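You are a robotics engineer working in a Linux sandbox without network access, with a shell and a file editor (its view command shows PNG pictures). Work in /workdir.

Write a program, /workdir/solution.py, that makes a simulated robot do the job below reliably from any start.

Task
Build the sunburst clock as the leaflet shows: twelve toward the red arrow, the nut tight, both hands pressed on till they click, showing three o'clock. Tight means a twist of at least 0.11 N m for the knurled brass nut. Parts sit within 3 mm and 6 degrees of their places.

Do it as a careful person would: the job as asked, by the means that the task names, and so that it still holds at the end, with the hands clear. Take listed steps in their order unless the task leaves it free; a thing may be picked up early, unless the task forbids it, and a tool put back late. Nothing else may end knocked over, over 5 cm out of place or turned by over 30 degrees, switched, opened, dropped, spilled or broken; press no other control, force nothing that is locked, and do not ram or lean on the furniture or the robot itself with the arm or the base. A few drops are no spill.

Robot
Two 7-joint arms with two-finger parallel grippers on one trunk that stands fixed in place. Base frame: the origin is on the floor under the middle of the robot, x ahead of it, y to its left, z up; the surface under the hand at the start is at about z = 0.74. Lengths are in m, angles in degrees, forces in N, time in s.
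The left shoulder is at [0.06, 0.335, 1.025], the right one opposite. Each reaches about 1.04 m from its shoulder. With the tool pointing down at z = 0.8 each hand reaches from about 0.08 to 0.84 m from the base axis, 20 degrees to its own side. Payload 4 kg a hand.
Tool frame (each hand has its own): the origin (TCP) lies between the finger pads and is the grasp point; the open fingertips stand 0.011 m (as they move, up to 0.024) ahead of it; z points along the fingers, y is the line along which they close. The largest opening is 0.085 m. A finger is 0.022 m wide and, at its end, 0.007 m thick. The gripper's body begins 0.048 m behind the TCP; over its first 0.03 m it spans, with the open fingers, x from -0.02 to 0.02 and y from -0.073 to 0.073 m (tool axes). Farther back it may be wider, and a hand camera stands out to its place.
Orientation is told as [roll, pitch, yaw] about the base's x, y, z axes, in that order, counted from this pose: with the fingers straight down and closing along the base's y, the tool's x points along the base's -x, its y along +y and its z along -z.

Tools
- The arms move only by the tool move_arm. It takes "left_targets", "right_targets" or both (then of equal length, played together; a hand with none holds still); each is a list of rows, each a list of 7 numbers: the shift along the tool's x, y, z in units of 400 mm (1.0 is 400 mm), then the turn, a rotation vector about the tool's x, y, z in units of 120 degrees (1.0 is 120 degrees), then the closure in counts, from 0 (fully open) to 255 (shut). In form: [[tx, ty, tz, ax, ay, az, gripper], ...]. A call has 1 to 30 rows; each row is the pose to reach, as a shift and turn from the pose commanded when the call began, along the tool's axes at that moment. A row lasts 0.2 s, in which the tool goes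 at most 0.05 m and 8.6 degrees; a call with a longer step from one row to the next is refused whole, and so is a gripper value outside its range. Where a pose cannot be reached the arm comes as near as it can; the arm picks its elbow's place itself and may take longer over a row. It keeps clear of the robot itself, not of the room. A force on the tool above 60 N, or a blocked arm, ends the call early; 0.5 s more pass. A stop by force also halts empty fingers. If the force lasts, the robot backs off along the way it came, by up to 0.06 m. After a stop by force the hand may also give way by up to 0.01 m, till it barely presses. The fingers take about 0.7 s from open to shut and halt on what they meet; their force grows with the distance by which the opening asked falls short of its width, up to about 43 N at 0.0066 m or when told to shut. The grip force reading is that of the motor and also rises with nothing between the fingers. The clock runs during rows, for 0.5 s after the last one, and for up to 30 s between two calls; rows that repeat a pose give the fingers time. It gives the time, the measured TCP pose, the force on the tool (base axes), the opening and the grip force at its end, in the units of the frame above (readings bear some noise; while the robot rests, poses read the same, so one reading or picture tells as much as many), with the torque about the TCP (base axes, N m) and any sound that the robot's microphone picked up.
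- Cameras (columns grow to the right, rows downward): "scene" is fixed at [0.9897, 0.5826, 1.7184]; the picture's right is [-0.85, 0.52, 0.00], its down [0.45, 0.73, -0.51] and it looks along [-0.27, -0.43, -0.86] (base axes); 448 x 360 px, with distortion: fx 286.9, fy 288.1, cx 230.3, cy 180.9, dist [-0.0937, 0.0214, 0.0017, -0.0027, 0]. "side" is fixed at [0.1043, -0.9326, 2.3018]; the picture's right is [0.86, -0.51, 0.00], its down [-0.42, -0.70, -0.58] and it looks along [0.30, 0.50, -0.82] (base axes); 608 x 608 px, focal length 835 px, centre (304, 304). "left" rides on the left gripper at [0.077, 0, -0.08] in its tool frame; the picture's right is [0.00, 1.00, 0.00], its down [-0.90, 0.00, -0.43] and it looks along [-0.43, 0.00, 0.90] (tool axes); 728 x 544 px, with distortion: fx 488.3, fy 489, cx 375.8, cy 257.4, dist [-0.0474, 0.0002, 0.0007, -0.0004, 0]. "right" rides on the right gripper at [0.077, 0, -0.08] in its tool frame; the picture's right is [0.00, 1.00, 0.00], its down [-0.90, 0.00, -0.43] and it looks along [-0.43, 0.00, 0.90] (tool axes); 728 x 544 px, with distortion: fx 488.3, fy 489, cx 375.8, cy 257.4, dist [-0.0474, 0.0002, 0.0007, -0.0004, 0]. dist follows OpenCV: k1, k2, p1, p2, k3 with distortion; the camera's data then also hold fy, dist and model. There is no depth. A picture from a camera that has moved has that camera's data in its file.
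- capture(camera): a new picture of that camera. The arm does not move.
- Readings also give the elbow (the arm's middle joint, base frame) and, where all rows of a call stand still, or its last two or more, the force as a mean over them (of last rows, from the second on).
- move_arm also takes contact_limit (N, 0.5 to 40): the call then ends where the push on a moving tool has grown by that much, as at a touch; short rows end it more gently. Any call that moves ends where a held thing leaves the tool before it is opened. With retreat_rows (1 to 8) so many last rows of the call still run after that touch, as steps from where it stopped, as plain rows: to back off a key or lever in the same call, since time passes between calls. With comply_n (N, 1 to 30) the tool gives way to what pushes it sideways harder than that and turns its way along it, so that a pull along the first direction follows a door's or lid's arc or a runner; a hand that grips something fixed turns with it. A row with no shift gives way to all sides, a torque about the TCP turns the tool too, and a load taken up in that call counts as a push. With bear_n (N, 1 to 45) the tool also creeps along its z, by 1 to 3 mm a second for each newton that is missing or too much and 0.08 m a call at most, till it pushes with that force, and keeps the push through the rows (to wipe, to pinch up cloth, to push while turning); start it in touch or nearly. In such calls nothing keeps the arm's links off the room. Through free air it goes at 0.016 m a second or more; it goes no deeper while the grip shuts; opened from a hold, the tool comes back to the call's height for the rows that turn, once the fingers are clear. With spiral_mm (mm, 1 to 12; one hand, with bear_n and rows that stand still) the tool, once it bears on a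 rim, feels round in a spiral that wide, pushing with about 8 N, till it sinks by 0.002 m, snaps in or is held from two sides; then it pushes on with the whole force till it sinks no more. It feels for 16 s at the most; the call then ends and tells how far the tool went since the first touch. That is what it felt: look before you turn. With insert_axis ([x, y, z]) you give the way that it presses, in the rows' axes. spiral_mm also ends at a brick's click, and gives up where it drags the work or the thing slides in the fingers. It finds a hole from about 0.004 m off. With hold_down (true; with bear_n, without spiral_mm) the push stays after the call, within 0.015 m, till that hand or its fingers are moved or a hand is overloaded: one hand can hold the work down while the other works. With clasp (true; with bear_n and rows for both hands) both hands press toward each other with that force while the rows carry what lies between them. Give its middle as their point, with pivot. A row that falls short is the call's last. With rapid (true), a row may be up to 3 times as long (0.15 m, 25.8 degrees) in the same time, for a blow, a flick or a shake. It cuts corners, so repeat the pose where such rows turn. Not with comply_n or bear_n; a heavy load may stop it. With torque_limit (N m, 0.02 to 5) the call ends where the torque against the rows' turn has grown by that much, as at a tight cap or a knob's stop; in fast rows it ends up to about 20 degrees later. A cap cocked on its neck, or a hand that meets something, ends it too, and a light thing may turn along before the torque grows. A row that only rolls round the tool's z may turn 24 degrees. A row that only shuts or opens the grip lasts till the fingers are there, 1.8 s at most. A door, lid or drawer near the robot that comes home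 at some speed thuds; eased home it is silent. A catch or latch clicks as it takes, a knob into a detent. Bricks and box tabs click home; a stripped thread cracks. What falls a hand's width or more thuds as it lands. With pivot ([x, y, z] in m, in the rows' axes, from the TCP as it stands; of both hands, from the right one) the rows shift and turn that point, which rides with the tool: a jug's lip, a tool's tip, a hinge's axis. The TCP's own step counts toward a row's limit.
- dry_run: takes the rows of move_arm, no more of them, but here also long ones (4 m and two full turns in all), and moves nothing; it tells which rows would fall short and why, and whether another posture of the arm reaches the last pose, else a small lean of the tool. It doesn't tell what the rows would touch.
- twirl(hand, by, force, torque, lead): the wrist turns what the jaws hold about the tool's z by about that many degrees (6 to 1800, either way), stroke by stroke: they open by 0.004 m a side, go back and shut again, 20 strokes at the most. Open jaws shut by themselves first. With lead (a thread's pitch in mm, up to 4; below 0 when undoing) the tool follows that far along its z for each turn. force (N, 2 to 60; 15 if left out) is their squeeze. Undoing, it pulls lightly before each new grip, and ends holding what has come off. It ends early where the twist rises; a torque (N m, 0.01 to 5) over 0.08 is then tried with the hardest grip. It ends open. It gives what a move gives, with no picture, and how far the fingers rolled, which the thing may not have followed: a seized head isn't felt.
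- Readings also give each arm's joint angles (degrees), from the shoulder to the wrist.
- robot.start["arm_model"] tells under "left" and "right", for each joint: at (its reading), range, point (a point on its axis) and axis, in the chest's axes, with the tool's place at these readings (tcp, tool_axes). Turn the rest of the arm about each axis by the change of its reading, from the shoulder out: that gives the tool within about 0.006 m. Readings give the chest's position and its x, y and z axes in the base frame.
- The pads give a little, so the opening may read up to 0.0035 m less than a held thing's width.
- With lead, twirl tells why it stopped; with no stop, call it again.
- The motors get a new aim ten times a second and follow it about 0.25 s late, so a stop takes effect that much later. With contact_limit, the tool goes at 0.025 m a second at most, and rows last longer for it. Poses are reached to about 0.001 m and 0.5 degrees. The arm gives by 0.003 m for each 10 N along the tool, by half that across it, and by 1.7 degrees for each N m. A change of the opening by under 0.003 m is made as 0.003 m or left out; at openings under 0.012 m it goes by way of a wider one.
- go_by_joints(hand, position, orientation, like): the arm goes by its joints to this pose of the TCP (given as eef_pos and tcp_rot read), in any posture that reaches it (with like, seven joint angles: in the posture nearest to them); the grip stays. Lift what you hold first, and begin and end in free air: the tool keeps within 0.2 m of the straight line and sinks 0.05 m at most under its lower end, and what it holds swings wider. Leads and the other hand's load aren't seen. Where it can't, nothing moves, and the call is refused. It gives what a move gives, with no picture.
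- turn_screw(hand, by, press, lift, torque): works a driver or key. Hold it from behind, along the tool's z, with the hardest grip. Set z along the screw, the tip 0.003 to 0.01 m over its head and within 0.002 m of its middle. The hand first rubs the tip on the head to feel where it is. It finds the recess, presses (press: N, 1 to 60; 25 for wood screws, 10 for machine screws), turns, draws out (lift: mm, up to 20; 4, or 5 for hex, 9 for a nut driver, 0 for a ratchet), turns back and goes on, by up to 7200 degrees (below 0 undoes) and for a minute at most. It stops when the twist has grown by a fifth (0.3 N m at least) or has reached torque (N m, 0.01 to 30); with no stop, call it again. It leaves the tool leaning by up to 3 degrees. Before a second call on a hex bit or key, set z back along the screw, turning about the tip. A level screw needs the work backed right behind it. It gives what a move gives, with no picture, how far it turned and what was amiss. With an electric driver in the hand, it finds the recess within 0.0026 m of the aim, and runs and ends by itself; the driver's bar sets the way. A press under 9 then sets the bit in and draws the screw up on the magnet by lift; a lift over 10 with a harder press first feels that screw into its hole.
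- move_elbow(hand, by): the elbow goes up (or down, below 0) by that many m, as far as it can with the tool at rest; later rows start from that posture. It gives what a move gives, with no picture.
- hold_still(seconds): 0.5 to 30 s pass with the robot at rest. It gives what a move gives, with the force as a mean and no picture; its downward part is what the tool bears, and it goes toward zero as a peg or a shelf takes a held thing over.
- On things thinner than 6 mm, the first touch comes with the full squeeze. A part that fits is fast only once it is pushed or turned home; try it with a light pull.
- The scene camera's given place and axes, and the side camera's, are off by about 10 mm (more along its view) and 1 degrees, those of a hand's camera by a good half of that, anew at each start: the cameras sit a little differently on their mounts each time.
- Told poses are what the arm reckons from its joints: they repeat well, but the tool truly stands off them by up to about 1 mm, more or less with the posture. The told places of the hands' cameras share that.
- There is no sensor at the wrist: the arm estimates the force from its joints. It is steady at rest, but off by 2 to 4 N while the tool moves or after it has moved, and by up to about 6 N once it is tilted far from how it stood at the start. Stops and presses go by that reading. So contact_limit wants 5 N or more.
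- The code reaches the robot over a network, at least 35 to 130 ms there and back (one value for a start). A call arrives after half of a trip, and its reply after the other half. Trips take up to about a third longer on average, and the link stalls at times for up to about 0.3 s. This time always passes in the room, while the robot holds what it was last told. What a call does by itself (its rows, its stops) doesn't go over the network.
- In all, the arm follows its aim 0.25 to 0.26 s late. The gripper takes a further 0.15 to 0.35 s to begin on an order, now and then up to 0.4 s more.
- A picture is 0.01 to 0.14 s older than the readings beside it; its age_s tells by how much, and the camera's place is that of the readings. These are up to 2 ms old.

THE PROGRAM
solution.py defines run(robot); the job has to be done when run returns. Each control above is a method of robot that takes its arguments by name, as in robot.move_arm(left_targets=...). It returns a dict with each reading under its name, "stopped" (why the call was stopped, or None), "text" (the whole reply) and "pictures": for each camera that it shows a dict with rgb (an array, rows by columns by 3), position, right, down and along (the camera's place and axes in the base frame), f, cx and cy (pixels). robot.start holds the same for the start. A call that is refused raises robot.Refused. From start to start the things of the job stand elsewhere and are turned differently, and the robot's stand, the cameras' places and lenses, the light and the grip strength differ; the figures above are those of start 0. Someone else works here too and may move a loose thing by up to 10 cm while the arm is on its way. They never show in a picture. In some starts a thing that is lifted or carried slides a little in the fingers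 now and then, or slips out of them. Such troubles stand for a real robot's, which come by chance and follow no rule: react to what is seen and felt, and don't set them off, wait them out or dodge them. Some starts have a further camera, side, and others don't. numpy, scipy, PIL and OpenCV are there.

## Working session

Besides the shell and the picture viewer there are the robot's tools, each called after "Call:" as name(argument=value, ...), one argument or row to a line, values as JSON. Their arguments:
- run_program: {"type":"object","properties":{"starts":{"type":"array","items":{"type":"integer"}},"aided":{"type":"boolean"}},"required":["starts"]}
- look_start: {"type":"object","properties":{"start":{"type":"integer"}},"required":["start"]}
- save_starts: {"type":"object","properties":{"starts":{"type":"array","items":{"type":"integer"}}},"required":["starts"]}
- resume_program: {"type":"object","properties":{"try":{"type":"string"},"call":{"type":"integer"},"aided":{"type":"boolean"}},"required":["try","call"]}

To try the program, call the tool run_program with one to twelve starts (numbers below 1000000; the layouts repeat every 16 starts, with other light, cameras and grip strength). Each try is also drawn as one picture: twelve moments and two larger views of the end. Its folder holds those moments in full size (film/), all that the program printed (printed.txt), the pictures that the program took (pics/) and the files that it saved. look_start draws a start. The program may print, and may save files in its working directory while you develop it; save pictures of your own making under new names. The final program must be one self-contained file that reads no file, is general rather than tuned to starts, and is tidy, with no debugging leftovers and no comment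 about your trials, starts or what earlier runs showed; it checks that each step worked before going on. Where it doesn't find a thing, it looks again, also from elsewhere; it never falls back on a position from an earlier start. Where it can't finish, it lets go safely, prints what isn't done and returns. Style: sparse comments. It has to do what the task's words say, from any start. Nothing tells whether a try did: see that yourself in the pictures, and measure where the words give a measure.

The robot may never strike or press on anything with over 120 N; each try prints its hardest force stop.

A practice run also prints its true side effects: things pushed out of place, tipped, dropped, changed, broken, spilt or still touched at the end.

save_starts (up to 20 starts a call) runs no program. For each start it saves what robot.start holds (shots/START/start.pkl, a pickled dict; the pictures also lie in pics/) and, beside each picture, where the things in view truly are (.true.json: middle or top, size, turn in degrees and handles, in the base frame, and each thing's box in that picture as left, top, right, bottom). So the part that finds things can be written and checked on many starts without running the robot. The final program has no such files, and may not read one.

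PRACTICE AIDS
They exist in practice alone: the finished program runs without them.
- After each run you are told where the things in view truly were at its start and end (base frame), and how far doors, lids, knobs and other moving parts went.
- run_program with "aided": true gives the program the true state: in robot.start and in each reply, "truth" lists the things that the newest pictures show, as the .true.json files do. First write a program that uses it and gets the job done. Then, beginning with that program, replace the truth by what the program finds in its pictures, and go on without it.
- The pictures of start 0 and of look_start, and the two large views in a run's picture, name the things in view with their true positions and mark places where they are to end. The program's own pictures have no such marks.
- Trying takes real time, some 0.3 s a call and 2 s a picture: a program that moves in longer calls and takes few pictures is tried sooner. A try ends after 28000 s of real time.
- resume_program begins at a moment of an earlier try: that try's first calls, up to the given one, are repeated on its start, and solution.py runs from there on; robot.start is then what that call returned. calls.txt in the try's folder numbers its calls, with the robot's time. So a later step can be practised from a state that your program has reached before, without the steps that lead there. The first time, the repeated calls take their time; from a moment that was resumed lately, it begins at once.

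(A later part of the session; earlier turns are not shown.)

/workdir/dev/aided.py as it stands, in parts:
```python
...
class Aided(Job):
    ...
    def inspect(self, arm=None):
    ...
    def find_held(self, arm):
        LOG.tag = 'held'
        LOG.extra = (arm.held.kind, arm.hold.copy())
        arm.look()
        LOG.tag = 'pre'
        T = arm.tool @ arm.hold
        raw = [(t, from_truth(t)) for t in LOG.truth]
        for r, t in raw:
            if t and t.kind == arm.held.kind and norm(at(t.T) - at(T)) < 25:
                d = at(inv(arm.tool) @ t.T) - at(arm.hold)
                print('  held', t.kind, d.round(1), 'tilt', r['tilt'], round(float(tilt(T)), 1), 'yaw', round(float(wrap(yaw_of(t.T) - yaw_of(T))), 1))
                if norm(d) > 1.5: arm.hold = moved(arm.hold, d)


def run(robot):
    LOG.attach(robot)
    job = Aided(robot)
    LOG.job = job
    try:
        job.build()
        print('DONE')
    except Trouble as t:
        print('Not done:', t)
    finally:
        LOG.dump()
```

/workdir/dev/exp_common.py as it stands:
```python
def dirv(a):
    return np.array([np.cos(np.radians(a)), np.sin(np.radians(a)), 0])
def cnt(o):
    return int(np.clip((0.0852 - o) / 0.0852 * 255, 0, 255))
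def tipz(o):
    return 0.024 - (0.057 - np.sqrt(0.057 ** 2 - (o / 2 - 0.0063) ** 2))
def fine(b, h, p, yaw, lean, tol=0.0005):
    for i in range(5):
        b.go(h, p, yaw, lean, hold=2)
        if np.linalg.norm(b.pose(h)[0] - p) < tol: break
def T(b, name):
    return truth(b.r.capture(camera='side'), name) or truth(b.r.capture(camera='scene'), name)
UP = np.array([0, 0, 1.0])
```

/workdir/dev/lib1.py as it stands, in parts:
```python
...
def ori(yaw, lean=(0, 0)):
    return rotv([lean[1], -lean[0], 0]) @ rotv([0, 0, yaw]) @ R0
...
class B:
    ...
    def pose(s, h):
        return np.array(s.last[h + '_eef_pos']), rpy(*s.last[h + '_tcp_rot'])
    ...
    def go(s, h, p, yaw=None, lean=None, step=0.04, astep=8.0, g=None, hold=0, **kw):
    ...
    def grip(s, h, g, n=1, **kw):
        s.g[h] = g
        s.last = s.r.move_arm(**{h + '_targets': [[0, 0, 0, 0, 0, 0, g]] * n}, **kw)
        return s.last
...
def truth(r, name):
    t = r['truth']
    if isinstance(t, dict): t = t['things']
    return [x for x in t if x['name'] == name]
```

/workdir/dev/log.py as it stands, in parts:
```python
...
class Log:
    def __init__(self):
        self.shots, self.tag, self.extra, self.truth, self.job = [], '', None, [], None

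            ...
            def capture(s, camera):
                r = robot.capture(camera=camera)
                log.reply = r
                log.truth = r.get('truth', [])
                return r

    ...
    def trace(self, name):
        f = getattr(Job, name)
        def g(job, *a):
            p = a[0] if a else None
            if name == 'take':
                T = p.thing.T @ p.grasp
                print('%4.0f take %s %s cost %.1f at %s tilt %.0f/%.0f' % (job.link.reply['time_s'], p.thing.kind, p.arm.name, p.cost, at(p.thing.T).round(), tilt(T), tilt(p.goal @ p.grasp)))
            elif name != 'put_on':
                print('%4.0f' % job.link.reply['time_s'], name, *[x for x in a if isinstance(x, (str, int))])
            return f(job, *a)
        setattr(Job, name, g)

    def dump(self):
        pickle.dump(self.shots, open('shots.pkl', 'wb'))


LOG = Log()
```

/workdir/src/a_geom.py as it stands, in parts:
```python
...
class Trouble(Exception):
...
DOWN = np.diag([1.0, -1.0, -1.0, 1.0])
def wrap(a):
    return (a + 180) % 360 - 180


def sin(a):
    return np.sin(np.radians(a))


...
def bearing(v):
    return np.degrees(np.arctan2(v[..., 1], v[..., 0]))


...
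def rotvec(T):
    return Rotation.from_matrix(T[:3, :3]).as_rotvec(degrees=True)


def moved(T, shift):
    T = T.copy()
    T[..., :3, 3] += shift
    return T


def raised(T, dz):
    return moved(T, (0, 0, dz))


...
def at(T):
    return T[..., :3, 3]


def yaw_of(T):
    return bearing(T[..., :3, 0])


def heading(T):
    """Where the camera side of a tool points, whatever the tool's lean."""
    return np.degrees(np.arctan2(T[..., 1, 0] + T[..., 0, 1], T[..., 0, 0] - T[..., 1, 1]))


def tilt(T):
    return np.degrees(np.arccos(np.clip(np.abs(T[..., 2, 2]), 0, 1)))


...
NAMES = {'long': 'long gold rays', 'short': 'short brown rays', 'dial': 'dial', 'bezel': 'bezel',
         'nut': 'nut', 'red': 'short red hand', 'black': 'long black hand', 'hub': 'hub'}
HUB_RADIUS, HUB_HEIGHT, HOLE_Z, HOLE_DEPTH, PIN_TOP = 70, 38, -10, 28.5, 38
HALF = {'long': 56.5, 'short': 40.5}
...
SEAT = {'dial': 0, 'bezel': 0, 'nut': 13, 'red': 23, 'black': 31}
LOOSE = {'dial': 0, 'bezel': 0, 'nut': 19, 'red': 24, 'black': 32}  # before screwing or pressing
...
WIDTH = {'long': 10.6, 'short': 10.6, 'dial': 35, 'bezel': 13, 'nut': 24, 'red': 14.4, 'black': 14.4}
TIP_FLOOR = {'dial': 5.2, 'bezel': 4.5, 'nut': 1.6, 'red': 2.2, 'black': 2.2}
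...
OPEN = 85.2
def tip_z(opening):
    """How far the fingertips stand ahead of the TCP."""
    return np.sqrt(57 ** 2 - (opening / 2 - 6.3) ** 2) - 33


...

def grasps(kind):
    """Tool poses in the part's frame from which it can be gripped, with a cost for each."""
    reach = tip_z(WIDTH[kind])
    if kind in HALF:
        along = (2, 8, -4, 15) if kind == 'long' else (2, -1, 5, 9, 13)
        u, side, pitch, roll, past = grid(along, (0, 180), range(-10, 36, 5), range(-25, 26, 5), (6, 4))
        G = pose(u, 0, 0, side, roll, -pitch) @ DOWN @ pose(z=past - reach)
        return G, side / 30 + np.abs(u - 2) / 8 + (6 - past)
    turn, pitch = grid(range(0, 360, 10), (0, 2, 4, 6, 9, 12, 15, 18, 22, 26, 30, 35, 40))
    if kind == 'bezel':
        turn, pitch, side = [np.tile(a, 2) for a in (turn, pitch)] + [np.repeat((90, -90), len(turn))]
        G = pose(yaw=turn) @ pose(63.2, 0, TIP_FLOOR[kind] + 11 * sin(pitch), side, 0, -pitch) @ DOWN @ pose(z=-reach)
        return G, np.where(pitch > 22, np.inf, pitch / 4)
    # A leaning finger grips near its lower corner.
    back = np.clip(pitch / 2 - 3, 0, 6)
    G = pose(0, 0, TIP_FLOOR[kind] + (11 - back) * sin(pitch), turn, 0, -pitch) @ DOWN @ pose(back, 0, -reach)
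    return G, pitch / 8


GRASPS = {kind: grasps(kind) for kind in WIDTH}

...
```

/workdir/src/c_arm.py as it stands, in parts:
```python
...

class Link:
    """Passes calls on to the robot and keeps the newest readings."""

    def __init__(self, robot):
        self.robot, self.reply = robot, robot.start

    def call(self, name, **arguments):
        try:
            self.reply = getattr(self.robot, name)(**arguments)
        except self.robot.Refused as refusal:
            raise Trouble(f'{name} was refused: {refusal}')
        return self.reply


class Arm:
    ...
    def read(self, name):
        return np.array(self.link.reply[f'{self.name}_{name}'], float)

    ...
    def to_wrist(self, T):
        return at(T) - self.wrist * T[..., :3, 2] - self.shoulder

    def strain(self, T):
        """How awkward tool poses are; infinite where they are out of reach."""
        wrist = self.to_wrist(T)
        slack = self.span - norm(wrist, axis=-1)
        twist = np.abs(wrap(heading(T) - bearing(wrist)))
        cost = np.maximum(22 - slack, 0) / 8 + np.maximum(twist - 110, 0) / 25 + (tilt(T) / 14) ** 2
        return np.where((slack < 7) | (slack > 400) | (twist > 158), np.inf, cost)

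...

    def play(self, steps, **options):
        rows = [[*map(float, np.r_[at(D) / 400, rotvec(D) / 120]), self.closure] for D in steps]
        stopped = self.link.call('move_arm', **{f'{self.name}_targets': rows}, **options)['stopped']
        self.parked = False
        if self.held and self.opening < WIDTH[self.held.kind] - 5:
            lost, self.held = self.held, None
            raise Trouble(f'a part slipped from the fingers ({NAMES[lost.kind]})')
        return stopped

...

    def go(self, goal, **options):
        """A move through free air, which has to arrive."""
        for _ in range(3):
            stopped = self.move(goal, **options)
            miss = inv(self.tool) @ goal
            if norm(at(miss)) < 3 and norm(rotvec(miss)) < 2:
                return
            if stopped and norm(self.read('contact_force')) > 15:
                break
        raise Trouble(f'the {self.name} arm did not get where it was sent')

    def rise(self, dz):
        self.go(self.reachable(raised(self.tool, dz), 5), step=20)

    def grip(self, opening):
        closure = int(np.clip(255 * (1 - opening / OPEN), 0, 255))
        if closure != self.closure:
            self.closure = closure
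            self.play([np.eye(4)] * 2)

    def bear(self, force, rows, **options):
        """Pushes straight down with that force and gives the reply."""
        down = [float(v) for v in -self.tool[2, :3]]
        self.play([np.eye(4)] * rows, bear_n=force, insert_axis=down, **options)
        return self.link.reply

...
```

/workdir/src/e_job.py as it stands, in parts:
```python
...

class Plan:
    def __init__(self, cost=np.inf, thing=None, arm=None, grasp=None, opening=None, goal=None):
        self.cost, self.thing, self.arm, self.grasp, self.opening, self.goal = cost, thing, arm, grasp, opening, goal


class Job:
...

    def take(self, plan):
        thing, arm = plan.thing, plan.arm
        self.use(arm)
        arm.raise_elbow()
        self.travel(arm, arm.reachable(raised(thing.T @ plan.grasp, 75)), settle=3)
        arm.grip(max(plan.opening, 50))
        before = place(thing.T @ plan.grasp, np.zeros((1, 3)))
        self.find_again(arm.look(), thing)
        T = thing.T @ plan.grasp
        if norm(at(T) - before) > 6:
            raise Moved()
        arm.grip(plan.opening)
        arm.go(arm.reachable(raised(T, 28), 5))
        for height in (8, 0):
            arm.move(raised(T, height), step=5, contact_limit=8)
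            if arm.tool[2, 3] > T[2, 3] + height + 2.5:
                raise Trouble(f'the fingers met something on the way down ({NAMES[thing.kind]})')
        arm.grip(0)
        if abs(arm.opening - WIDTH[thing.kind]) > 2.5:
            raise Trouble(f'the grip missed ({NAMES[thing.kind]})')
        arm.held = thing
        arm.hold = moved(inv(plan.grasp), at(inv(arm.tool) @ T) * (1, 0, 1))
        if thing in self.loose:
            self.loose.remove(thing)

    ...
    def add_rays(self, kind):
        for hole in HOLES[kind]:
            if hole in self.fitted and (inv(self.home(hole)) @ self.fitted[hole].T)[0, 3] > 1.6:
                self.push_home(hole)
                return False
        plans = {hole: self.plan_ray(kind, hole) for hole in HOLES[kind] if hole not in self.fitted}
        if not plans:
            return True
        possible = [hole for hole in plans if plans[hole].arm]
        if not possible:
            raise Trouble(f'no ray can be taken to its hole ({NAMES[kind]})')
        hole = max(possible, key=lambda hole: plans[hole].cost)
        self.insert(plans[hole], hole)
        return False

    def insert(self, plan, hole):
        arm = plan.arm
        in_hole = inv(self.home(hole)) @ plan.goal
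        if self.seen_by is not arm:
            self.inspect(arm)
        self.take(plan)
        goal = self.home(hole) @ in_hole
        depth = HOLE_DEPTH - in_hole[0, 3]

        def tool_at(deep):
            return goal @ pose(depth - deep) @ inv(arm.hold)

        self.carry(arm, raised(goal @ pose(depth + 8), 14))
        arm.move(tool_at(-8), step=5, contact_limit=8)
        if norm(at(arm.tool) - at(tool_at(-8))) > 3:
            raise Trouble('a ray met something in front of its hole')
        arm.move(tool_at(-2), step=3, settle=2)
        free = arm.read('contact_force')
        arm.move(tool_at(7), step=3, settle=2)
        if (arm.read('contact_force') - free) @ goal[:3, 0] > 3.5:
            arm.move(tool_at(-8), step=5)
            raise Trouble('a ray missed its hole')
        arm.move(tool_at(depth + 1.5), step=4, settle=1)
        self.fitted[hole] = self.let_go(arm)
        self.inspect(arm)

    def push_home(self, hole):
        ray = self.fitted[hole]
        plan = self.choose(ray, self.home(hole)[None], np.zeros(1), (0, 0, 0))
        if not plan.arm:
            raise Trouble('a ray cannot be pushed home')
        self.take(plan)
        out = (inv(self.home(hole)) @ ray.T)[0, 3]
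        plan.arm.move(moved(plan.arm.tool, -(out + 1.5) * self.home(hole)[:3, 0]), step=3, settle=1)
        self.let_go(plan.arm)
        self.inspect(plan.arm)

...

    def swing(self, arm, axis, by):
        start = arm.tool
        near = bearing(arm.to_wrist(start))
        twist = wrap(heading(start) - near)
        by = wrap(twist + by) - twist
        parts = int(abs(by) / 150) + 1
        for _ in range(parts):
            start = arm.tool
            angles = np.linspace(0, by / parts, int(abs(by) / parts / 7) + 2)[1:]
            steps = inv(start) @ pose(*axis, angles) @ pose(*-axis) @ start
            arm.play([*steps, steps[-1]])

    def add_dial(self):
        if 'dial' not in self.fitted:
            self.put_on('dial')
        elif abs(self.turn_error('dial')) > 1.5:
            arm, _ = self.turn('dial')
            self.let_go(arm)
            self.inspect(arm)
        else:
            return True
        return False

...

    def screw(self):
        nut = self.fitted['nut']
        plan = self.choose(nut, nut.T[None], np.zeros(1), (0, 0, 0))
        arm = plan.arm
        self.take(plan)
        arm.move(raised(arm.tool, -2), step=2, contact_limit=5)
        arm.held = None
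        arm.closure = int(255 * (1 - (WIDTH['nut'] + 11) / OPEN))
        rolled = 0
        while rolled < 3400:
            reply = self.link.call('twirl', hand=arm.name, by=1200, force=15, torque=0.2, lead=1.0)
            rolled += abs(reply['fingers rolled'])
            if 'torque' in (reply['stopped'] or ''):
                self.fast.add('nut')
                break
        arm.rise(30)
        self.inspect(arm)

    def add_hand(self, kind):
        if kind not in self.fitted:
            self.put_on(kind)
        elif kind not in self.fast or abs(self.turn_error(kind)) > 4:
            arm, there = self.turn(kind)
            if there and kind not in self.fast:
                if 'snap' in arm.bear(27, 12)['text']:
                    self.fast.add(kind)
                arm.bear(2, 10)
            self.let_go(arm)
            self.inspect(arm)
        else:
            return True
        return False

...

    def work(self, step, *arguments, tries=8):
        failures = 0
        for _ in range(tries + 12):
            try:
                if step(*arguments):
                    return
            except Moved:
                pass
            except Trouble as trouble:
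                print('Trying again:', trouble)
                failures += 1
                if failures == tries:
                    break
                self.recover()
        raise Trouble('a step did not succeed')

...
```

```bash
cd /workdir && cat > dev/build.sh <<'EOF'
#!/bin/sh
cd /workdir
case "$1" in
 aided) cat src/a_geom.py src/b_view.py src/c_arm.py src/e_job.py dev/log.py dev/aided.py > solution.py;;
esac
python3 -m py_compile solution.py && wc -l solution.py
EOF
chmod +x dev/build.sh; dev/build.sh aided; OMP_NUM_THREADS=1 python3 dev/plantest.py 12 13 15
```

```text
998 solution.py
12 [695.  50.] aside black 125 r6(0/0) 0:l18(15/21) 180:l20(0/0) -90:l20(5/11) 90:l19(0/0) 45:l27(10/15) -135:l27(15/0) -45:r30(0/15) 135:r30(0/5)s dial:l4(12/12)+0 bezel:r0(0/0) nut:l6(18/18) red:l1(0/0)+0 black:r3(9/9)+0 12s
13 [695.  50.] 0:l17(15/21) 180:l19(0/0) -90:l20(5/11) 90:l19(0/0) 45:l18(0/15) 135:r21(0/15) -45:r25(0/15) -135:r28(0/15) dial:l3(6/6)+0 bezel:r0(0/0) nut:l0(0/0) red:r5(12/12)+0 black:r4(9/9)+0 11s
15 [695.   0.] 0:l24(20/25) 180:l21(0/0) -90:l21(5/16) 90:l19(0/0) 45:l30(5/11)s -135:r28(0/15) -45:r30(5/11)s 135:r29(0/0) dial:l1(4/4)+0 bezel:r0(0/0) nut:NONE red:r2(4/4)+0 black:r2(4/4)+0 13s
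```

Call:
run_program(
  starts=[3,0],
  aided=true,
)

```text
start 3: the program ran to its end; ended at 3225 s after 636 calls; force stops 0; side effects: none; picture: runs/020_start3/film.png
truly, at the start (base frame, m): long gold ray middle [0.559, 0.358, 0.758], turned -92.0 degrees; long gold ray middle [0.557, 0.306, 0.758], turned -92.0 degrees; long gold ray middle [0.555, 0.254, 0.758], turned -92.0 degrees; long gold ray middle [0.554, 0.202, 0.758], turned -92.0 degrees; short brown ray middle [0.545, -0.177, 0.758], turned -83.0 degrees; short brown ray middle [0.551, -0.229, 0.758], turned -83.0 degrees; short brown ray middle [0.558, -0.28, 0.758], turned -83.0 degrees; short brown ray middle [0.565, -0.332, 0.758], turned -83.0 degrees; clock dial middle [0.785, 0.206, 0.747], turned -74.0 degrees; plaited bezel middle [0.707, -0.281, 0.746], turned -178.0 degrees; knurled brass nut middle [0.669, 0.306, 0.744], turned -82.0 degrees; short red hand middle [0.867, -0.346, 0.744], turned -64.0 degrees; long black hand middle [0.719, -0.155, 0.744], turned -36.0 degrees; ray rest middle [0.552, -0.255, 0.749], turned -83.0 degrees; ray rest middle [0.554, 0.28, 0.749], turned -92.0 degrees; clock hub middle [0.695, 0.0, 0.778], turned -90.0 degrees
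truly, at the end (base frame, m): long gold ray middle [0.692, 0.099, 0.764], turned 1.0 degrees; long gold ray middle [0.697, -0.099, 0.766], turned -178.0 degrees; long gold ray middle [0.596, -0.003, 0.765], turned 92.0 degrees; long gold ray middle [0.794, 0.002, 0.766], turned -88.0 degrees; short brown ray middle [0.756, -0.058, 0.765], turned -133.0 degrees; short brown ray middle [0.753, 0.06, 0.766], turned -42.0 degrees; short brown ray middle [0.637, -0.06, 0.765], turned 136.0 degrees; short brown ray middle [0.635, 0.058, 0.767], turned 46.0 degrees; clock dial middle [0.695, 0.0, 0.784], turned -89.0 degrees; plaited bezel middle [0.696, 0.0, 0.784], turned 123.0 degrees; knurled brass nut middle [0.695, 0.0, 0.795], turned -98.0 degrees; short red hand middle [0.695, -0.013, 0.805], turned -88.0 degrees; long black hand middle [0.716, 0.002, 0.813], turned -86.0 degrees; ray rest middle [0.553, 0.279, 0.749], turned -92.0 degrees; ray rest middle [0.551, -0.253, 0.749], turned -83.0 degrees
5] tilt 90 15.0 yaw 0.1
 117 insert 180
 117 take long left cost 20.7 at [555. 254. 758.] tilt 0/0
  held long [0.8 0.2 0.2] tilt 90 0.0 yaw 0.5
 156 insert -90
 156 take long left cost 20.6 at [557. 306. 758.] tilt 5/16
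  held long [-0.2 -0.3 -0.7] tilt 90 14.9 yaw 0.1
 188 insert 90
 188 take long left cost 19.2 at [559. 358. 758.] tilt 0/0
  held long [ 0.5  0.2 -1. ] tilt 90 0.1 yaw -0.1
 222 insert 45
 222 take short left cost 26.8 at [ 551. -229.  758.] tilt 10/15
  held short [ 1.1 -0.3  0. ] tilt 89 4.9 yaw -0.1
 258 insert -45
 268 take short right cost 27.8 at [ 545. -177.  758.] tilt 5/11
  held short [-0.8  0.  -0.2] tilt 90 10.0 yaw 0.2
 298 push_home -45
 298 take short right cost 1.9 at [756. -61. 765.] tilt 10/10
 321 insert -135
 330 take short left cost 31.8 at [ 558. -280.  758.] tilt 15/0
  held short [-1.   0.4 -0.7] tilt 90 15.1 yaw -0.1
 364 insert 135
 374 take short right cost 31.5 at [ 565. -332.  758.] tilt 0/0
  held short [ 0.5  0.  -0.8] tilt 90 0.2 yaw -0.1
 409 push_home 135
 409 take short right cost 0.9 at [633.  63. 766.] tilt 0/0
 434 push_home 135
 434 take short right cost 0.9 at [636.  59. 766.] tilt 0/0
 467 take dial left cost 1.1 at [785. 206. 740.] tilt 4/4
  held dial [-0.4 -0.4  0.3] tilt 0 0.3 yaw -0.3
 500 take bezel right cost 0.0 at [ 707. -281.  740.] tilt 0/0
  held bezel [-0.6  0.6 -0.9] tilt 0 0.1 yaw 0.6
 538 take nut left cost 0.7 at [669. 306. 740.] tilt 4/4
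Trying again: the grip missed (nut)
 573 take nut left cost 0.7 at [699. 363. 740.] tilt 4/4
  held nut [-0.6  0.3  0.4] tilt 0 0.1 yaw -0.3
 605 screw
 605 take nut left cost 0.7 at [695.  -1. 797.] tilt 4/4
 892 screw
 892 take nut right cost 0.7 at [695.   0. 795.] tilt 4/4
1293 screw
1293 take nut left cost 0.7 at [695.   0. 795.] tilt 4/4
1690 screw
1690 take nut right cost 0.7 at [695.   0. 794.] tilt 4/4
2025 screw
2025 take nut right cost 0.7 at [695.   0. 793.] tilt 4/4
2393 screw
2393 take nut left cost 0.7 at [695.   0. 793.] tilt 4/4
2731 screw
2731 take nut left cost 0.7 at [695.   0. 792.] tilt 4/4
3058 screw
3058 take nut left cost 0.7 at [695.   0. 791.] tilt 4/4
3096 take red right cost 8.5 at [ 861. -334.  740.] tilt 15/15
  held red [-0.7 -0.4 -0.4] tilt 1 0.4 yaw -0.1
3123 turn red
3123 take red left cost 7.0 at [696.   1. 802.] tilt 9/9
3164 take black right cost 1.7 at [ 706. -173.  740.] tilt 4/4
  held black [-0.5 -0.8 -0.4] tilt 1 0.1 yaw -0.1
3189 turn black
3189 take black left cost 5.7 at [694.   0. 809.] tilt 4/4
DONE

start 0: the program ran to its end; ended at 3101 s after 625 calls; force stops 0; side effects: none; picture: runs/020_start0/film.png
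truly, at the start (base frame, m): long gold ray middle [0.709, 0.273, 0.758], turned -84.0 degrees; long gold ray middle [0.715, 0.222, 0.758], turned -84.0 degrees; long gold ray middle [0.72, 0.17, 0.758], turned -84.0 degrees; long gold ray middle [0.725, 0.118, 0.758], turned -84.0 degrees; short brown ray middle [0.598, -0.279, 0.758], turned -74.0 degrees; short brown ray middle [0.612, -0.329, 0.758], turned -74.0 degrees; short brown ray middle [0.626, -0.379, 0.758], turned -74.0 degrees; short brown ray middle [0.64, -0.429, 0.758], turned -74.0 degrees; clock dial middle [0.871, 0.425, 0.747], turned -131.0 degrees; plaited bezel middle [0.796, -0.217, 0.746], turned -55.0 degrees; knurled brass nut middle [0.507, 0.168, 0.744], turned 114.0 degrees; short red hand middle [0.518, -0.319, 0.744], turned -92.0 degrees; long black hand middle [0.575, -0.032, 0.744], turned 21.0 degrees; ray rest middle [0.617, -0.355, 0.749], turned -74.0 degrees; ray rest middle [0.715, 0.196, 0.749], turned -84.0 degrees; clock hub middle [0.695, 0.0, 0.778], turned -90.0 degrees
truly, at the end (base frame, m): long gold ray middle [0.695, 0.099, 0.764], turned 0.0 degrees; long gold ray middle [0.698, -0.099, 0.766], turned -178.0 degrees; long gold ray middle [0.596, -0.003, 0.765], turned 94.0 degrees; long gold ray middle [0.794, 0.001, 0.766], turned -88.0 degrees; short brown ray middle [0.753, 0.06, 0.766], turned -43.0 degrees; short brown ray middle [0.636, 0.058, 0.767], turned 46.0 degrees; short brown ray middle [0.638, -0.06, 0.765], turned 138.0 degrees; short brown ray middle [0.756, -0.058, 0.765], turned -135.0 degrees; clock dial middle [0.695, 0.0, 0.784], turned -89.0 degrees; plaited bezel middle [0.697, 0.0, 0.784], turned -42.0 degrees; knurled brass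 nut middle [0.695, 0.0, 0.795], turned 45.0 degrees; short red hand middle [0.696, -0.013, 0.805], turned -90.0 degrees; long black hand middle [0.717, 0.0, 0.813], turned -89.0 degrees; ray rest middle [0.616, -0.354, 0.749], turned -74.0 degrees
  held long [-0.1  0.4 -0.2] tilt 90 15.0 yaw -0.1
 140 insert 180
 140 take long left cost 15.1 at [720. 170. 758.] tilt 0/0
  held long [ 0.1 -0.2 -0.6] tilt 90 0.2 yaw 0.0
 176 insert -90
 176 take long left cost 19.3 at [715. 222. 758.] tilt 5/16
  held long [0.3 0.  0.1] tilt 90 14.8 yaw 0.1
 209 push_home 180
 209 take long left cost 3.0 at [596.   0. 765.] tilt 0/0
 235 insert 90
 235 take long left cost 19.2 at [709. 273. 758.] tilt 0/0
  held long [ 0.   0.1 -0.5] tilt 90 0.3 yaw -0.4
 269 insert 45
 269 take short left cost 35.2 at [ 598. -279.  758.] tilt 20/10
  held short [ 0.8  0.1 -0.3] tilt 90 9.9 yaw -0.1
 306 push_home 45
 306 take short left cost 1.9 at [758.  60. 766.] tilt 10/10
 328 push_home 45
 328 take short left cost 1.9 at [755.  58. 766.] tilt 10/10
 350 push_home 45
 350 take short left cost 1.9 at [755.  58. 766.] tilt 10/10
 372 insert -135
 382 take short right cost 28.1 at [ 626. -379.  758.] tilt 0/15
  held short [-0.5  0.6 -0.6] tilt 90 15.0 yaw 0.2
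 419 insert -45
 419 take short right cost 26.3 at [ 640. -429.  758.] tilt 0/15
  held short [-0.  -0.5 -0.7] tilt 90 14.8 yaw -0.2
 453 insert 135
 453 take short right cost 25.3 at [ 612. -329.  758.] tilt 5/0
  held short [ 0.2  0.1 -0.7] tilt 90 4.9 yaw 0.4
 498 take dial left cost 6.7 at [871. 425. 740.] tilt 18/18
  held dial [0.5 0.5 0.4] tilt 0 0.1 yaw 0.1
 538 take bezel right cost 0.0 at [ 796. -217.  740.] tilt 0/0
  held bezel [ 0.6 -0.8 -0.5] tilt 0 0.1 yaw 1.1
 572 take nut left cost 0.7 at [507. 168. 740.] tilt 4/4
  held nut [-0.4  0.  -0.2] tilt 1 0.2 yaw 0.2
 598 screw
 598 take nut left cost 0.7 at [696.  -1. 797.] tilt 4/4
 935 screw
 935 take nut left cost 0.7 at [695.   0. 796.] tilt 4/4
1252 screw
1252 take nut left cost 0.7 at [695.   0. 795.] tilt 4/4
1584 screw
1584 take nut left cost 0.7 at [695.   0. 794.] tilt 4/4
1932 screw
1932 take nut left cost 0.7 at [695.   0. 793.] tilt 4/4
2300 screw
2300 take nut left cost 0.7 at [695.   0. 793.] tilt 4/4
2615 screw
2615 take nut left cost 0.7 at [695.   0. 792.] tilt 4/4
2952 screw
2952 take nut left cost 0.7 at [695.   0. 791.] tilt 4/4
2990 take red right cost 1.7 at [ 518. -305.  740.] tilt 4/4
  held red [ 0.9 -0.4  0.1] tilt 0 0.3 yaw 0.2
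3015 turn red
3015 take red right cost 6.1 at [695.  -0. 802.] tilt 4/4
3040 take black right cost 1.7 at [ 540. -162.  740.] tilt 4/4
  held black [ 0.5 -0.3 -0.2] tilt 0 0.2 yaw 0.0
3067 turn black
3067 take black left cost 5.7 at [695.   1. 810.] tilt 4/4
DONE
```

```bash
cd /workdir; grep -n -B12 -A3 twirl runs/020_start3/calls.txt | head -24; python3 - <<'EOF'
import pickle,cv2,numpy as np
S=pickle.load(open('runs/020_start3/shots.pkl','rb'))
for i,s in enumerate(S):
    if 590<s['time']<1300: print(i,s['tag'],s['time'],[(t['centre'],t['yaw'],t['tilt']) for t in s['truth'] if 'nut' in t['name'] or 'hub' in t['name']])
EOF
```

```text
383-383 602.5 s move_arm
384-384 604.9 s move_arm
385-385 605.0 s capture
386-386 607.2 s move_arm
387-387 608.6 s move_arm
388-388 608.6 s capture
389-389 610.0 s move_arm
390-390 611.0 s move_arm
391-391 612.5 s move_arm
392-392 613.5 s move_arm
393-393 615.1 s move_arm
394-394 616.0 s move_arm
395:395 679.1 s twirl
396:396 741.0 s twirl
397:397 811.7 s twirl
398:398 882.1 s twirl
399-399 883.1 s move_arm
400-400 884.8 s move_arm
401-401 885.6 s move_arm
--
404-404 892.0 s capture
405-405 896.1 s move_arm
406-406 896.9 s move_elbow
407-407 901.8 s move_arm
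66 held 594.8 [([0.696, -0.001, 0.83], -75.0, 0), ([0.696, -0.001, 0.778], -90.0, 0)]
67 inspect 604.9 [([0.695, -0.001, 0.801], -75.0, 0), ([0.695, -0.001, 0.778], -90.0, 0)]
68 pre 608.6 [([0.695, -0.001, 0.801], -75.0, 0), ([0.695, -0.001, 0.778], -90.0, 0)]
69 inspect 891.8 [([0.695, 0.0, 0.799], 96.0, 0), ([0.695, 0.0, 0.778], -92.0, 0)]
70 pre 903.3 [([0.695, 0.0, 0.799], 96.0, 0), ([0.695, 0.0, 0.778], -92.0, 0)]
71 inspect 1293.1 [([0.695, 0.0, 0.799], -174.0, 0), ([0.695, 0.0, 0.778], -92.0, 0)]
```

View /workdir/runs/020_start3/film.png

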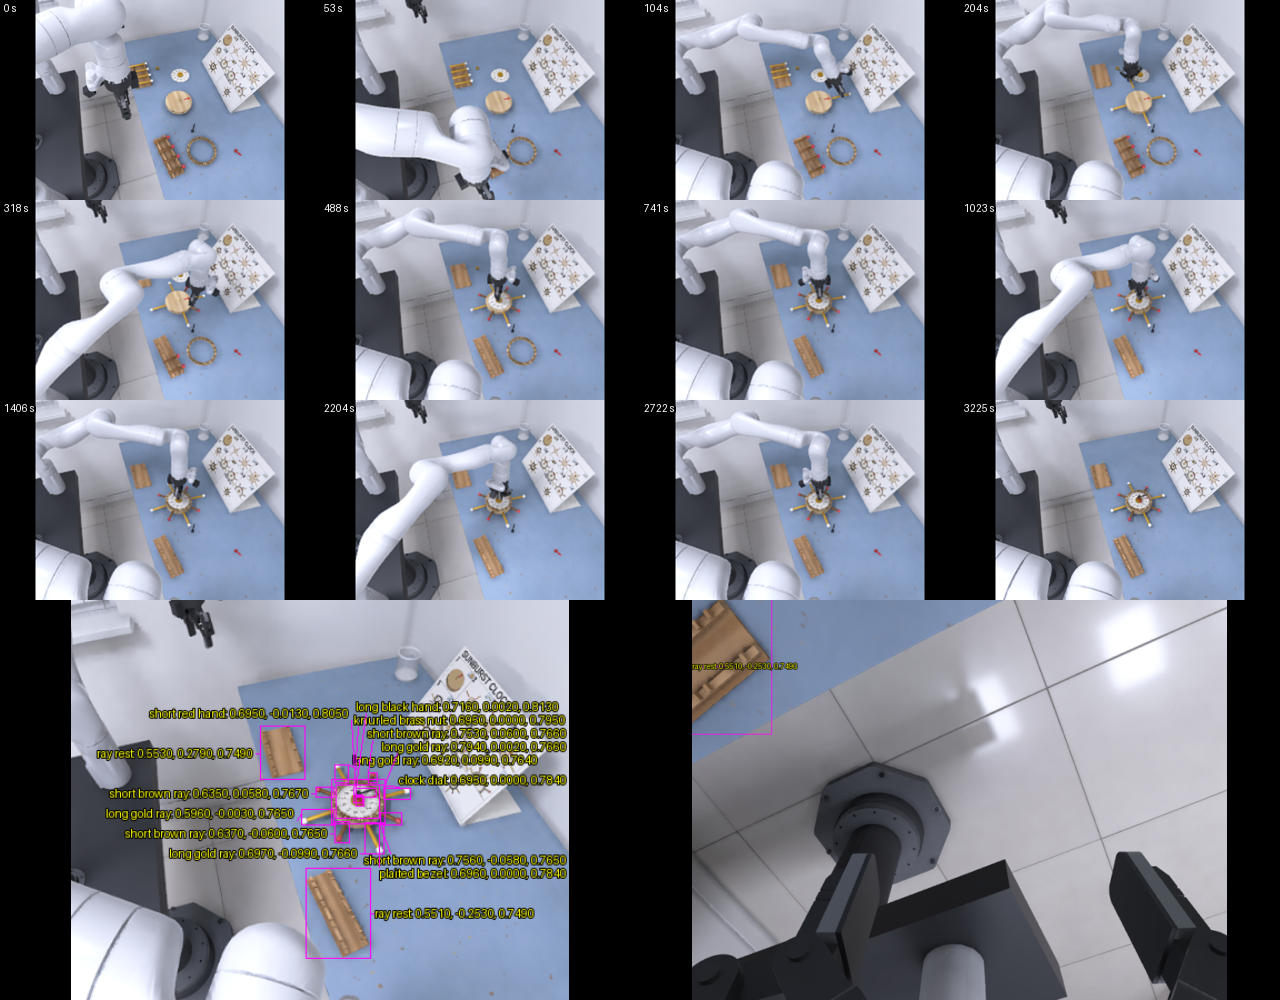

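```bash
cd /workdir && ls -l --time-style=full-iso runs/020_start3/ runs/020_start0/ | grep -v '^total' | awk '{print $7,$9}' | cut -c1-8,19-; ls -l --time-style=full-iso runs/020_start3/pics | awk '{print $7,$9}' | cut -c1-8,19- | sed -n '2p;20p;60p;100p;140p;180p'; for r in 012 013 014 015 016 017 018 019; do ls -ld --time-style=full-iso runs/${r}_start3/calls.txt | awk '{print $7,$9}'; done; nproc
```

```text
 
00:00:00 calls.txt
19:01:54 film
00:00:00 film.png
18:59:59 pics
19:00:03 printed.txt
19:00:03 shots.pkl
17:41:32 solution.py
 
 
00:00:00 calls.txt
19:03:43 film
00:00:00 film.png
19:01:42 pics
19:01:45 printed.txt
19:01:45 shots.pkl
17:41:32 solution.py
00:00:00 000_left.json
00:00:00 022_right.json
00:00:00 141_left.json
00:00:00 298_right.json
00:00:00 416_left.json
00:00:00 629_right.json
00:00:00.000000000 runs/012_start3/calls.txt
00:00:00.000000000 runs/013_start3/calls.txt
00:00:00.000000000 runs/014_start3/calls.txt
00:00:00.000000000 runs/015_start3/calls.txt
00:00:00.000000000 runs/016_start3/calls.txt
00:00:00.000000000 runs/017_start3/calls.txt
00:00:00.000000000 runs/018_start3/calls.txt
00:00:00.000000000 runs/019_start3/calls.txt
2
```

```bash
cd /workdir
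cat dev/lib1.py dev/exp_common.py > solution.py && cat >> solution.py <<'EOF'
def tr(b, *names):
    r = b.r.capture(camera='side')
    return [(t['yaw'], t['centre'][2], t['tilt']) for name in names for t in truth(r, name)]
def run(robot):
    b = B(robot)
    h = 'left'; b.g[h] = 255
    p0 = b.pose(h)[0]
    N = 'knurled brass nut'
    print(tr(b, N))
    b.grip(h, cnt(0.035))
    tip = p0 - UP * 0.023
    b.go(h, tip - ori(180, (4, 0))[:, 2] * 0.023, 180, (4, 0), hold=2)
    for f in (15, 15, 35):
        b.last = robot.twirl(hand=h, by=140, force=f, torque=0.2, lead=1.0)
        l = b.last
        print('twirl', f, l['time_s'], l['fingers rolled'], l['strokes'], l[h + '_tcp_rot'], ((b.pose(h)[0] - p0) * 1000).round(1), tr(b, N, 'clock hub'))
    b.g[h] = cnt(0.035)
    for o in (0.021, 0.021, 0):
        b.go(h, p0 - UP * 0.001, 320, (0, 0), hold=1)
        b.grip(h, cnt(o), n=2)
        print('grip', b.last['time_s'], b.last[h + '_grasp_force'], b.last[h + '_opening'], tr(b, N))
        rows = [[0, 0, 0, 0, 0, 23.5 * (i + 1) / 120, b.g[h]] for i in range(12)]
        l = b.last = robot.move_arm(left_targets=rows, torque_limit=0.15)
        print('own', l['time_s'], l[h + '_tcp_rot'], l[h + '_moment'], l['stopped'], tr(b, N, 'clock hub'))
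        b.grip(h, cnt(0.032))
EOF
```

```text
(no output)
```

Call:
resume_program(
  try="011_start3",
  call=50,
  aided=true,
)

```text
start 3: the program ran to its end; ended at 173 s after 30 calls; force stops 0; side effects: none; picture: runs/021_start3/film.png
truly, at the start (base frame, m): long gold ray middle [0.559, 0.358, 0.758], turned -92.0 degrees; long gold ray middle [0.557, 0.306, 0.758], turned -92.0 degrees; long gold ray middle [0.555, 0.254, 0.758], turned -92.0 degrees; long gold ray middle [0.554, 0.202, 0.758], turned -92.0 degrees; short brown ray middle [0.545, -0.177, 0.758], turned -83.0 degrees; short brown ray middle [0.551, -0.229, 0.758], turned -83.0 degrees; short brown ray middle [0.558, -0.28, 0.758], turned -83.0 degrees; short brown ray middle [0.565, -0.332, 0.758], turned -83.0 degrees; clock dial middle [0.785, 0.206, 0.747], turned -74.0 degrees; plaited bezel middle [0.707, -0.281, 0.746], turned -178.0 degrees; knurled brass nut middle [0.669, 0.306, 0.744], turned -82.0 degrees; short red hand middle [0.867, -0.346, 0.744], turned -64.0 degrees; long black hand middle [0.719, -0.155, 0.744], turned -36.0 degrees; ray rest middle [0.552, -0.255, 0.749], turned -83.0 degrees; ray rest middle [0.554, 0.28, 0.749], turned -92.0 degrees; clock hub middle [0.695, 0.0, 0.778], turned -90.0 degrees
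truly, at the end (base frame, m): long gold ray middle [0.559, 0.358, 0.758], turned -92.0 degrees; long gold ray middle [0.557, 0.306, 0.758], turned -92.0 degrees; long gold ray middle [0.555, 0.254, 0.758], turned -92.0 degrees; long gold ray middle [0.554, 0.202, 0.758], turned -92.0 degrees; short brown ray middle [0.545, -0.177, 0.758], turned -83.0 degrees; short brown ray middle [0.551, -0.229, 0.758], turned -83.0 degrees; short brown ray middle [0.558, -0.28, 0.758], turned -83.0 degrees; short brown ray middle [0.565, -0.332, 0.758], turned -83.0 degrees; clock dial middle [0.695, 0.0, 0.785], turned -91.0 degrees; plaited bezel middle [0.696, 0.0, 0.784], turned -179.0 degrees; knurled brass nut middle [0.694, 0.0, 0.798], turned -147.0 degrees; short red hand middle [0.867, -0.346, 0.744], turned -64.0 degrees; long black hand middle [0.719, -0.155, 0.744], turned -36.0 degrees; clock hub middle [0.694, 0.0, 0.778], turned -91.0 degrees; ray rest middle [0.552, -0.255, 0.749], turned -83.0 degrees; ray rest middle [0.554, 0.28, 0.749], turned -92.0 degrees
[(-82.0, 0.801, 0)]
twirl 15 82.4 140.0 2 [-2.6, -3.0, 39.9] [-2.5  0.6  1.4] [(141.0, 0.801, 0), (-90.0, 0.778, 0)]
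twirl 15 98.8 140.0 2 [-1.7, -4.2, 20.2] [-2.8 -1.1  2. ] [(3.0, 0.8, 0), (-90.0, 0.778, 0)]
twirl 35 116.7 30.0 1 [-4.1, 1.8, 110.3] [-0.4 -2.5  7.4] [(-25.0, 0.8, 0), (-90.0, 0.778, 0)]
grip 125.0 7.4 0.0233 [(-23.0, 0.8, 0)]
own 132.9 [-0.1, -0.1, 38.0] [0.1, 0.07, -0.09] None [(55.0, 0.8, 0), (-91.0, 0.779, 0)]
grip 145.0 10.5 0.0241 [(54.0, 0.799, 0)]
own 150.6 [0.3, -0.3, 38.0] [0.06, 0.06, 0.08] None [(135.0, 0.799, 0), (-92.0, 0.778, 0)]
grip 161.9 37.0 0.0241 [(135.0, 0.799, 0)]
own 170.7 [0.0, -0.2, 38.2] [0.24, 0.12, 0.09] None [(-146.0, 0.799, 0), (-90.0, 0.779, 0)]
```

```bash
cd /workdir && python3 - <<'EOF'
s=open('src/a_geom.py').read()
s=s.replace("70, 38, -10, 28.5, 38","70, 38, -10, 27.5, 38")
old=s[s.index("    # A leaning finger grips near"):s.index("GRASPS = {")]
s=s.replace(old,"""    return boss_grasp(kind, turn, pitch), pitch / 8


""")
s=s.replace("def grasps(kind):","""def boss_grasp(kind, turn, pitch):
    back = np.clip(pitch / 2 - 3, 0, 6)  # a leaning finger grips near its lower corner
    tips = pose(0, 0, TIP_FLOOR[kind] + (11 - back) * sin(pitch), turn, 0, -pitch) @ DOWN
    return tips @ pose(back, 0, -tip_z(WIDTH[kind]))


def grasps(kind):""")
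open('src/a_geom.py','w').write(s)

s=open('src/c_arm.py').read()
old=s[s.index("    def play(self"):s.index("    def go(self")]
s=s.replace(old,'''    def play(self, steps, closures=None, **options):
        """Plays steps (shift and turn in the tool's axes) and tells why they were stopped, if they were."""
        closures = closures or [self.closure] * len(steps)
        rows = [[*map(float, np.r_[step[:3] / 400, step[3:] / 120]), c] for step, c in zip(steps, closures)]
        stopped = self.link.call('move_arm', **{f'{self.name}_targets': rows}, **options)['stopped']
        self.closure, self.parked = closures[-1], False
        if self.held and self.opening < WIDTH[self.held.kind] - 5:
            lost, self.held = self.held, None
            raise Trouble(f'a part slipped from the fingers ({NAMES[lost.kind]})')
        return stopped

    def move(self, goal, step=45, settle=0, **options):
        """Goes straight to the goal and tells whether something stopped it."""
        for _ in range(12):
            start = self.tool
            path = self.path(start, goal, min(step, 30) if self.held else step)
            steps = [np.r_[at(D), rotvec(D)] for D in inv(start) @ path[:20]]
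            last = len(path) <= 20
            stopped = self.play(steps + steps[-1:] * (settle if last else 0), **options)
            if stopped or last:
                return bool(stopped)
        return True

    def arc(self, axis, angles, sink=0):
        """Steps that turn the tool about an upright axis, sinking evenly on the way."""
        start = self.tool
        drops = sink * angles / angles[-1]
        if tilt(start) < 1:
            return [np.array([0, 0, drop, 0, 0, -a]) for a, drop in zip(angles, drops)]
        way = inv(start) @ pose(*axis[:2], -drops, angles) @ pose(*-axis[:2]) @ start
        return [np.r_[at(D), a * start[2, :3]] for a, D in zip(angles, way)]

''')
s=s.replace("""        closure = int(np.clip(255 * (1 - opening / OPEN), 0, 255))
        if closure != self.closure:
            self.closure = closure
            self.play([np.eye(4)] * 2)
""","""        if counts(opening) != self.closure:
            self.play([STILL], [counts(opening)])
""")
s=s.replace("self.play([np.eye(4)] * rows, bear_n","self.play([STILL] * rows, bear_n")
s=s.replace("class Link:","""STILL = np.zeros(6)


def counts(opening):
    return int(np.clip(255 * (1 - opening / OPEN), 0, 255))


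class Link:""")
open('src/c_arm.py','w').write(s)

s=open('src/e_job.py').read()
old=s[s.index("    def swing(self"):s.index("    def add_dial")]
s=s.replace(old,'''    def swing(self, arm, axis, by):
        twist = wrap(heading(arm.tool) - bearing(arm.to_wrist(arm.tool)))
        by = wrap(twist + by) - twist
        parts = int(abs(by) / 200) + 1
        for _ in range(parts):
            steps = arm.arc(axis, np.linspace(0, by / parts, int(abs(by) / parts / 8) + 2)[1:])
            arm.play(steps + steps[-1:])

''')
old=s[s.index("    def screw(self"):s.index("    def add_hand")]
s=s.replace(old,'''    def plan_strokes(self, nut):
        """The most upright grip from which an arm can turn the nut, and how far a stroke goes."""
        for pitch, stroke in [(0, 276)] + [(p, s) for p in (3, 5, 8, 12, 16, 20, 25) for s in (96, 72)]:
            for arm in sorted(self.arms, key=lambda arm: norm(at(nut.T) - arm.shoulder)):
                turns = bearing(at(nut.T) - arm.shoulder) - yaw_of(nut.T) + np.array([0.5, 0, -0.5]) * stroke
                G = boss_grasp('nut', turns, pitch)
                if np.isfinite(arm.strain(nut.T @ G)).all():
                    return Plan(0, nut, arm, raised(G[0], SEAT['nut'] - LOOSE['nut']), 38, nut.T), stroke
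        raise Trouble('the nut is out of reach')

    def screw(self):
        """Runs the nut down with a light grip, which slips at the seat, then tightens it with a hard one."""
        nut = self.fitted['nut']
        plan, stroke = self.plan_strokes(nut)
        arm = plan.arm
        self.take(plan, close=False)
        light, free = counts(WIDTH['nut'] - 4), counts(WIDTH['nut'] + 9)
        for turns in (6.3, 1.5, 1.5, 1.5):
            for _ in range(int(np.ceil(turns * 360 / stroke))):
                steps = arm.arc(at(nut.T), np.linspace(0, -stroke, 13)[1:], stroke / 360)
                if arm.play([STILL, *steps, steps[-1], steps[-1], *steps[-2::-1], STILL], [light] * 14 + [free] * 13):
                    raise Trouble('the nut could not be turned')
            if self.tighten(arm, nut) and self.tighten(arm, nut):
                self.fast.add('nut')
                break
        arm.rise(30)
        self.inspect(arm)

    def tighten(self, arm, nut):
        start = arm.tool
        arm.grip(0)
        stopped = arm.play(arm.arc(at(nut.T), np.linspace(0, -60, 21)[1:]), torque_limit=TORQUE)
        print('  tighten', round(float(wrap(heading(arm.tool) - heading(start)))), arm.read('moment'), arm.read('grasp_force'), bool(stopped))
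        arm.grip(WIDTH['nut'] + 9)
        arm.go(start)
        return bool(stopped)

''')
s=s.replace("def take(self, plan):","def take(self, plan, close=True):")
s=s.replace("""        arm.grip(0)
        if abs(arm.opening""","""        if not close:
            return
        arm.grip(0)
        if abs(arm.opening""")
s=s.replace("class Plan:","TORQUE = 0.17  # N m; the margin over 0.11 covers the error of the arm's reading\n\n\nclass Plan:")
s=s.replace("tool_at(depth + 1.5)","tool_at(depth + 2.5)").replace("-(out + 1.5)","-(out + 2.5)").replace("[0, 3] > 1.6","[0, 3] > 2")
open('src/e_job.py','w').write(s)
s=open('dev/log.py').read()
s=s.replace("def g(job, *a):","def g(job, *a, **k):").replace("return f(job, *a)","return f(job, *a, **k)")
s=s.replace("""                print('%4.0f take %s %s cost %.1f at %s tilt %.0f/%.0f' % (job.link.reply['time_s'], p.thing.kind, p.arm.name, p.cost, at(p.thing.T).round(), tilt(T), tilt(p.goal @ p.grasp)))""",
"""                print('%4.0f take %s %s c%.0f %s %.0f/%.0f' % (job.link.reply['time_s'], p.thing.kind, p.arm.name[0], p.cost, at(p.thing.T).round().astype(int), tilt(T), tilt(p.goal @ p.grasp)))""")
s=s.replace("""    def dump(self):
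""","""    def dump(self):
        open('log.txt', 'w').write('\\n'.join(self.lines))
""").replace("self.shots, self.tag,","self.lines = []\n        self.shots, self.tag,")
s+='''
_print = print


def print(*a):
    line = ' '.join(str(x) for x in a)
    LOG.lines.append(line)
    if line.startswith(('Trying', 'Not done', 'DONE', '!')): _print(LOG.job.link.reply['time_s'], line)
'''
open('dev/log.py','w').write(s)
s=open('dev/aided.py').read()
s=s.replace("if norm(d) > 1.5: arm.hold = moved(arm.hold, d)","if norm(d) > 1.9: arm.hold = moved(arm.hold, d); print('! slid', t.kind, d.round(1), r['tilt'])")
s=s.replace("""    except Trouble as t:
        print('Not done:', t)
""","""    except Trouble as t:
        print('Not done:', t)
""")
open('dev/aided.py','w').write(s)
s=open('src/e_job.py').read()
s=s.replace("def work(self, step, *arguments, tries=8):","def work(self, step, *arguments, tries=3):").replace("for _ in range(tries + 12):","for _ in range(tries + (9 if step == self.add_rays else 3)):")
open('src/e_job.py','w').write(s)
EOF
dev/build.sh aided
```

```text
1047 solution.py
```

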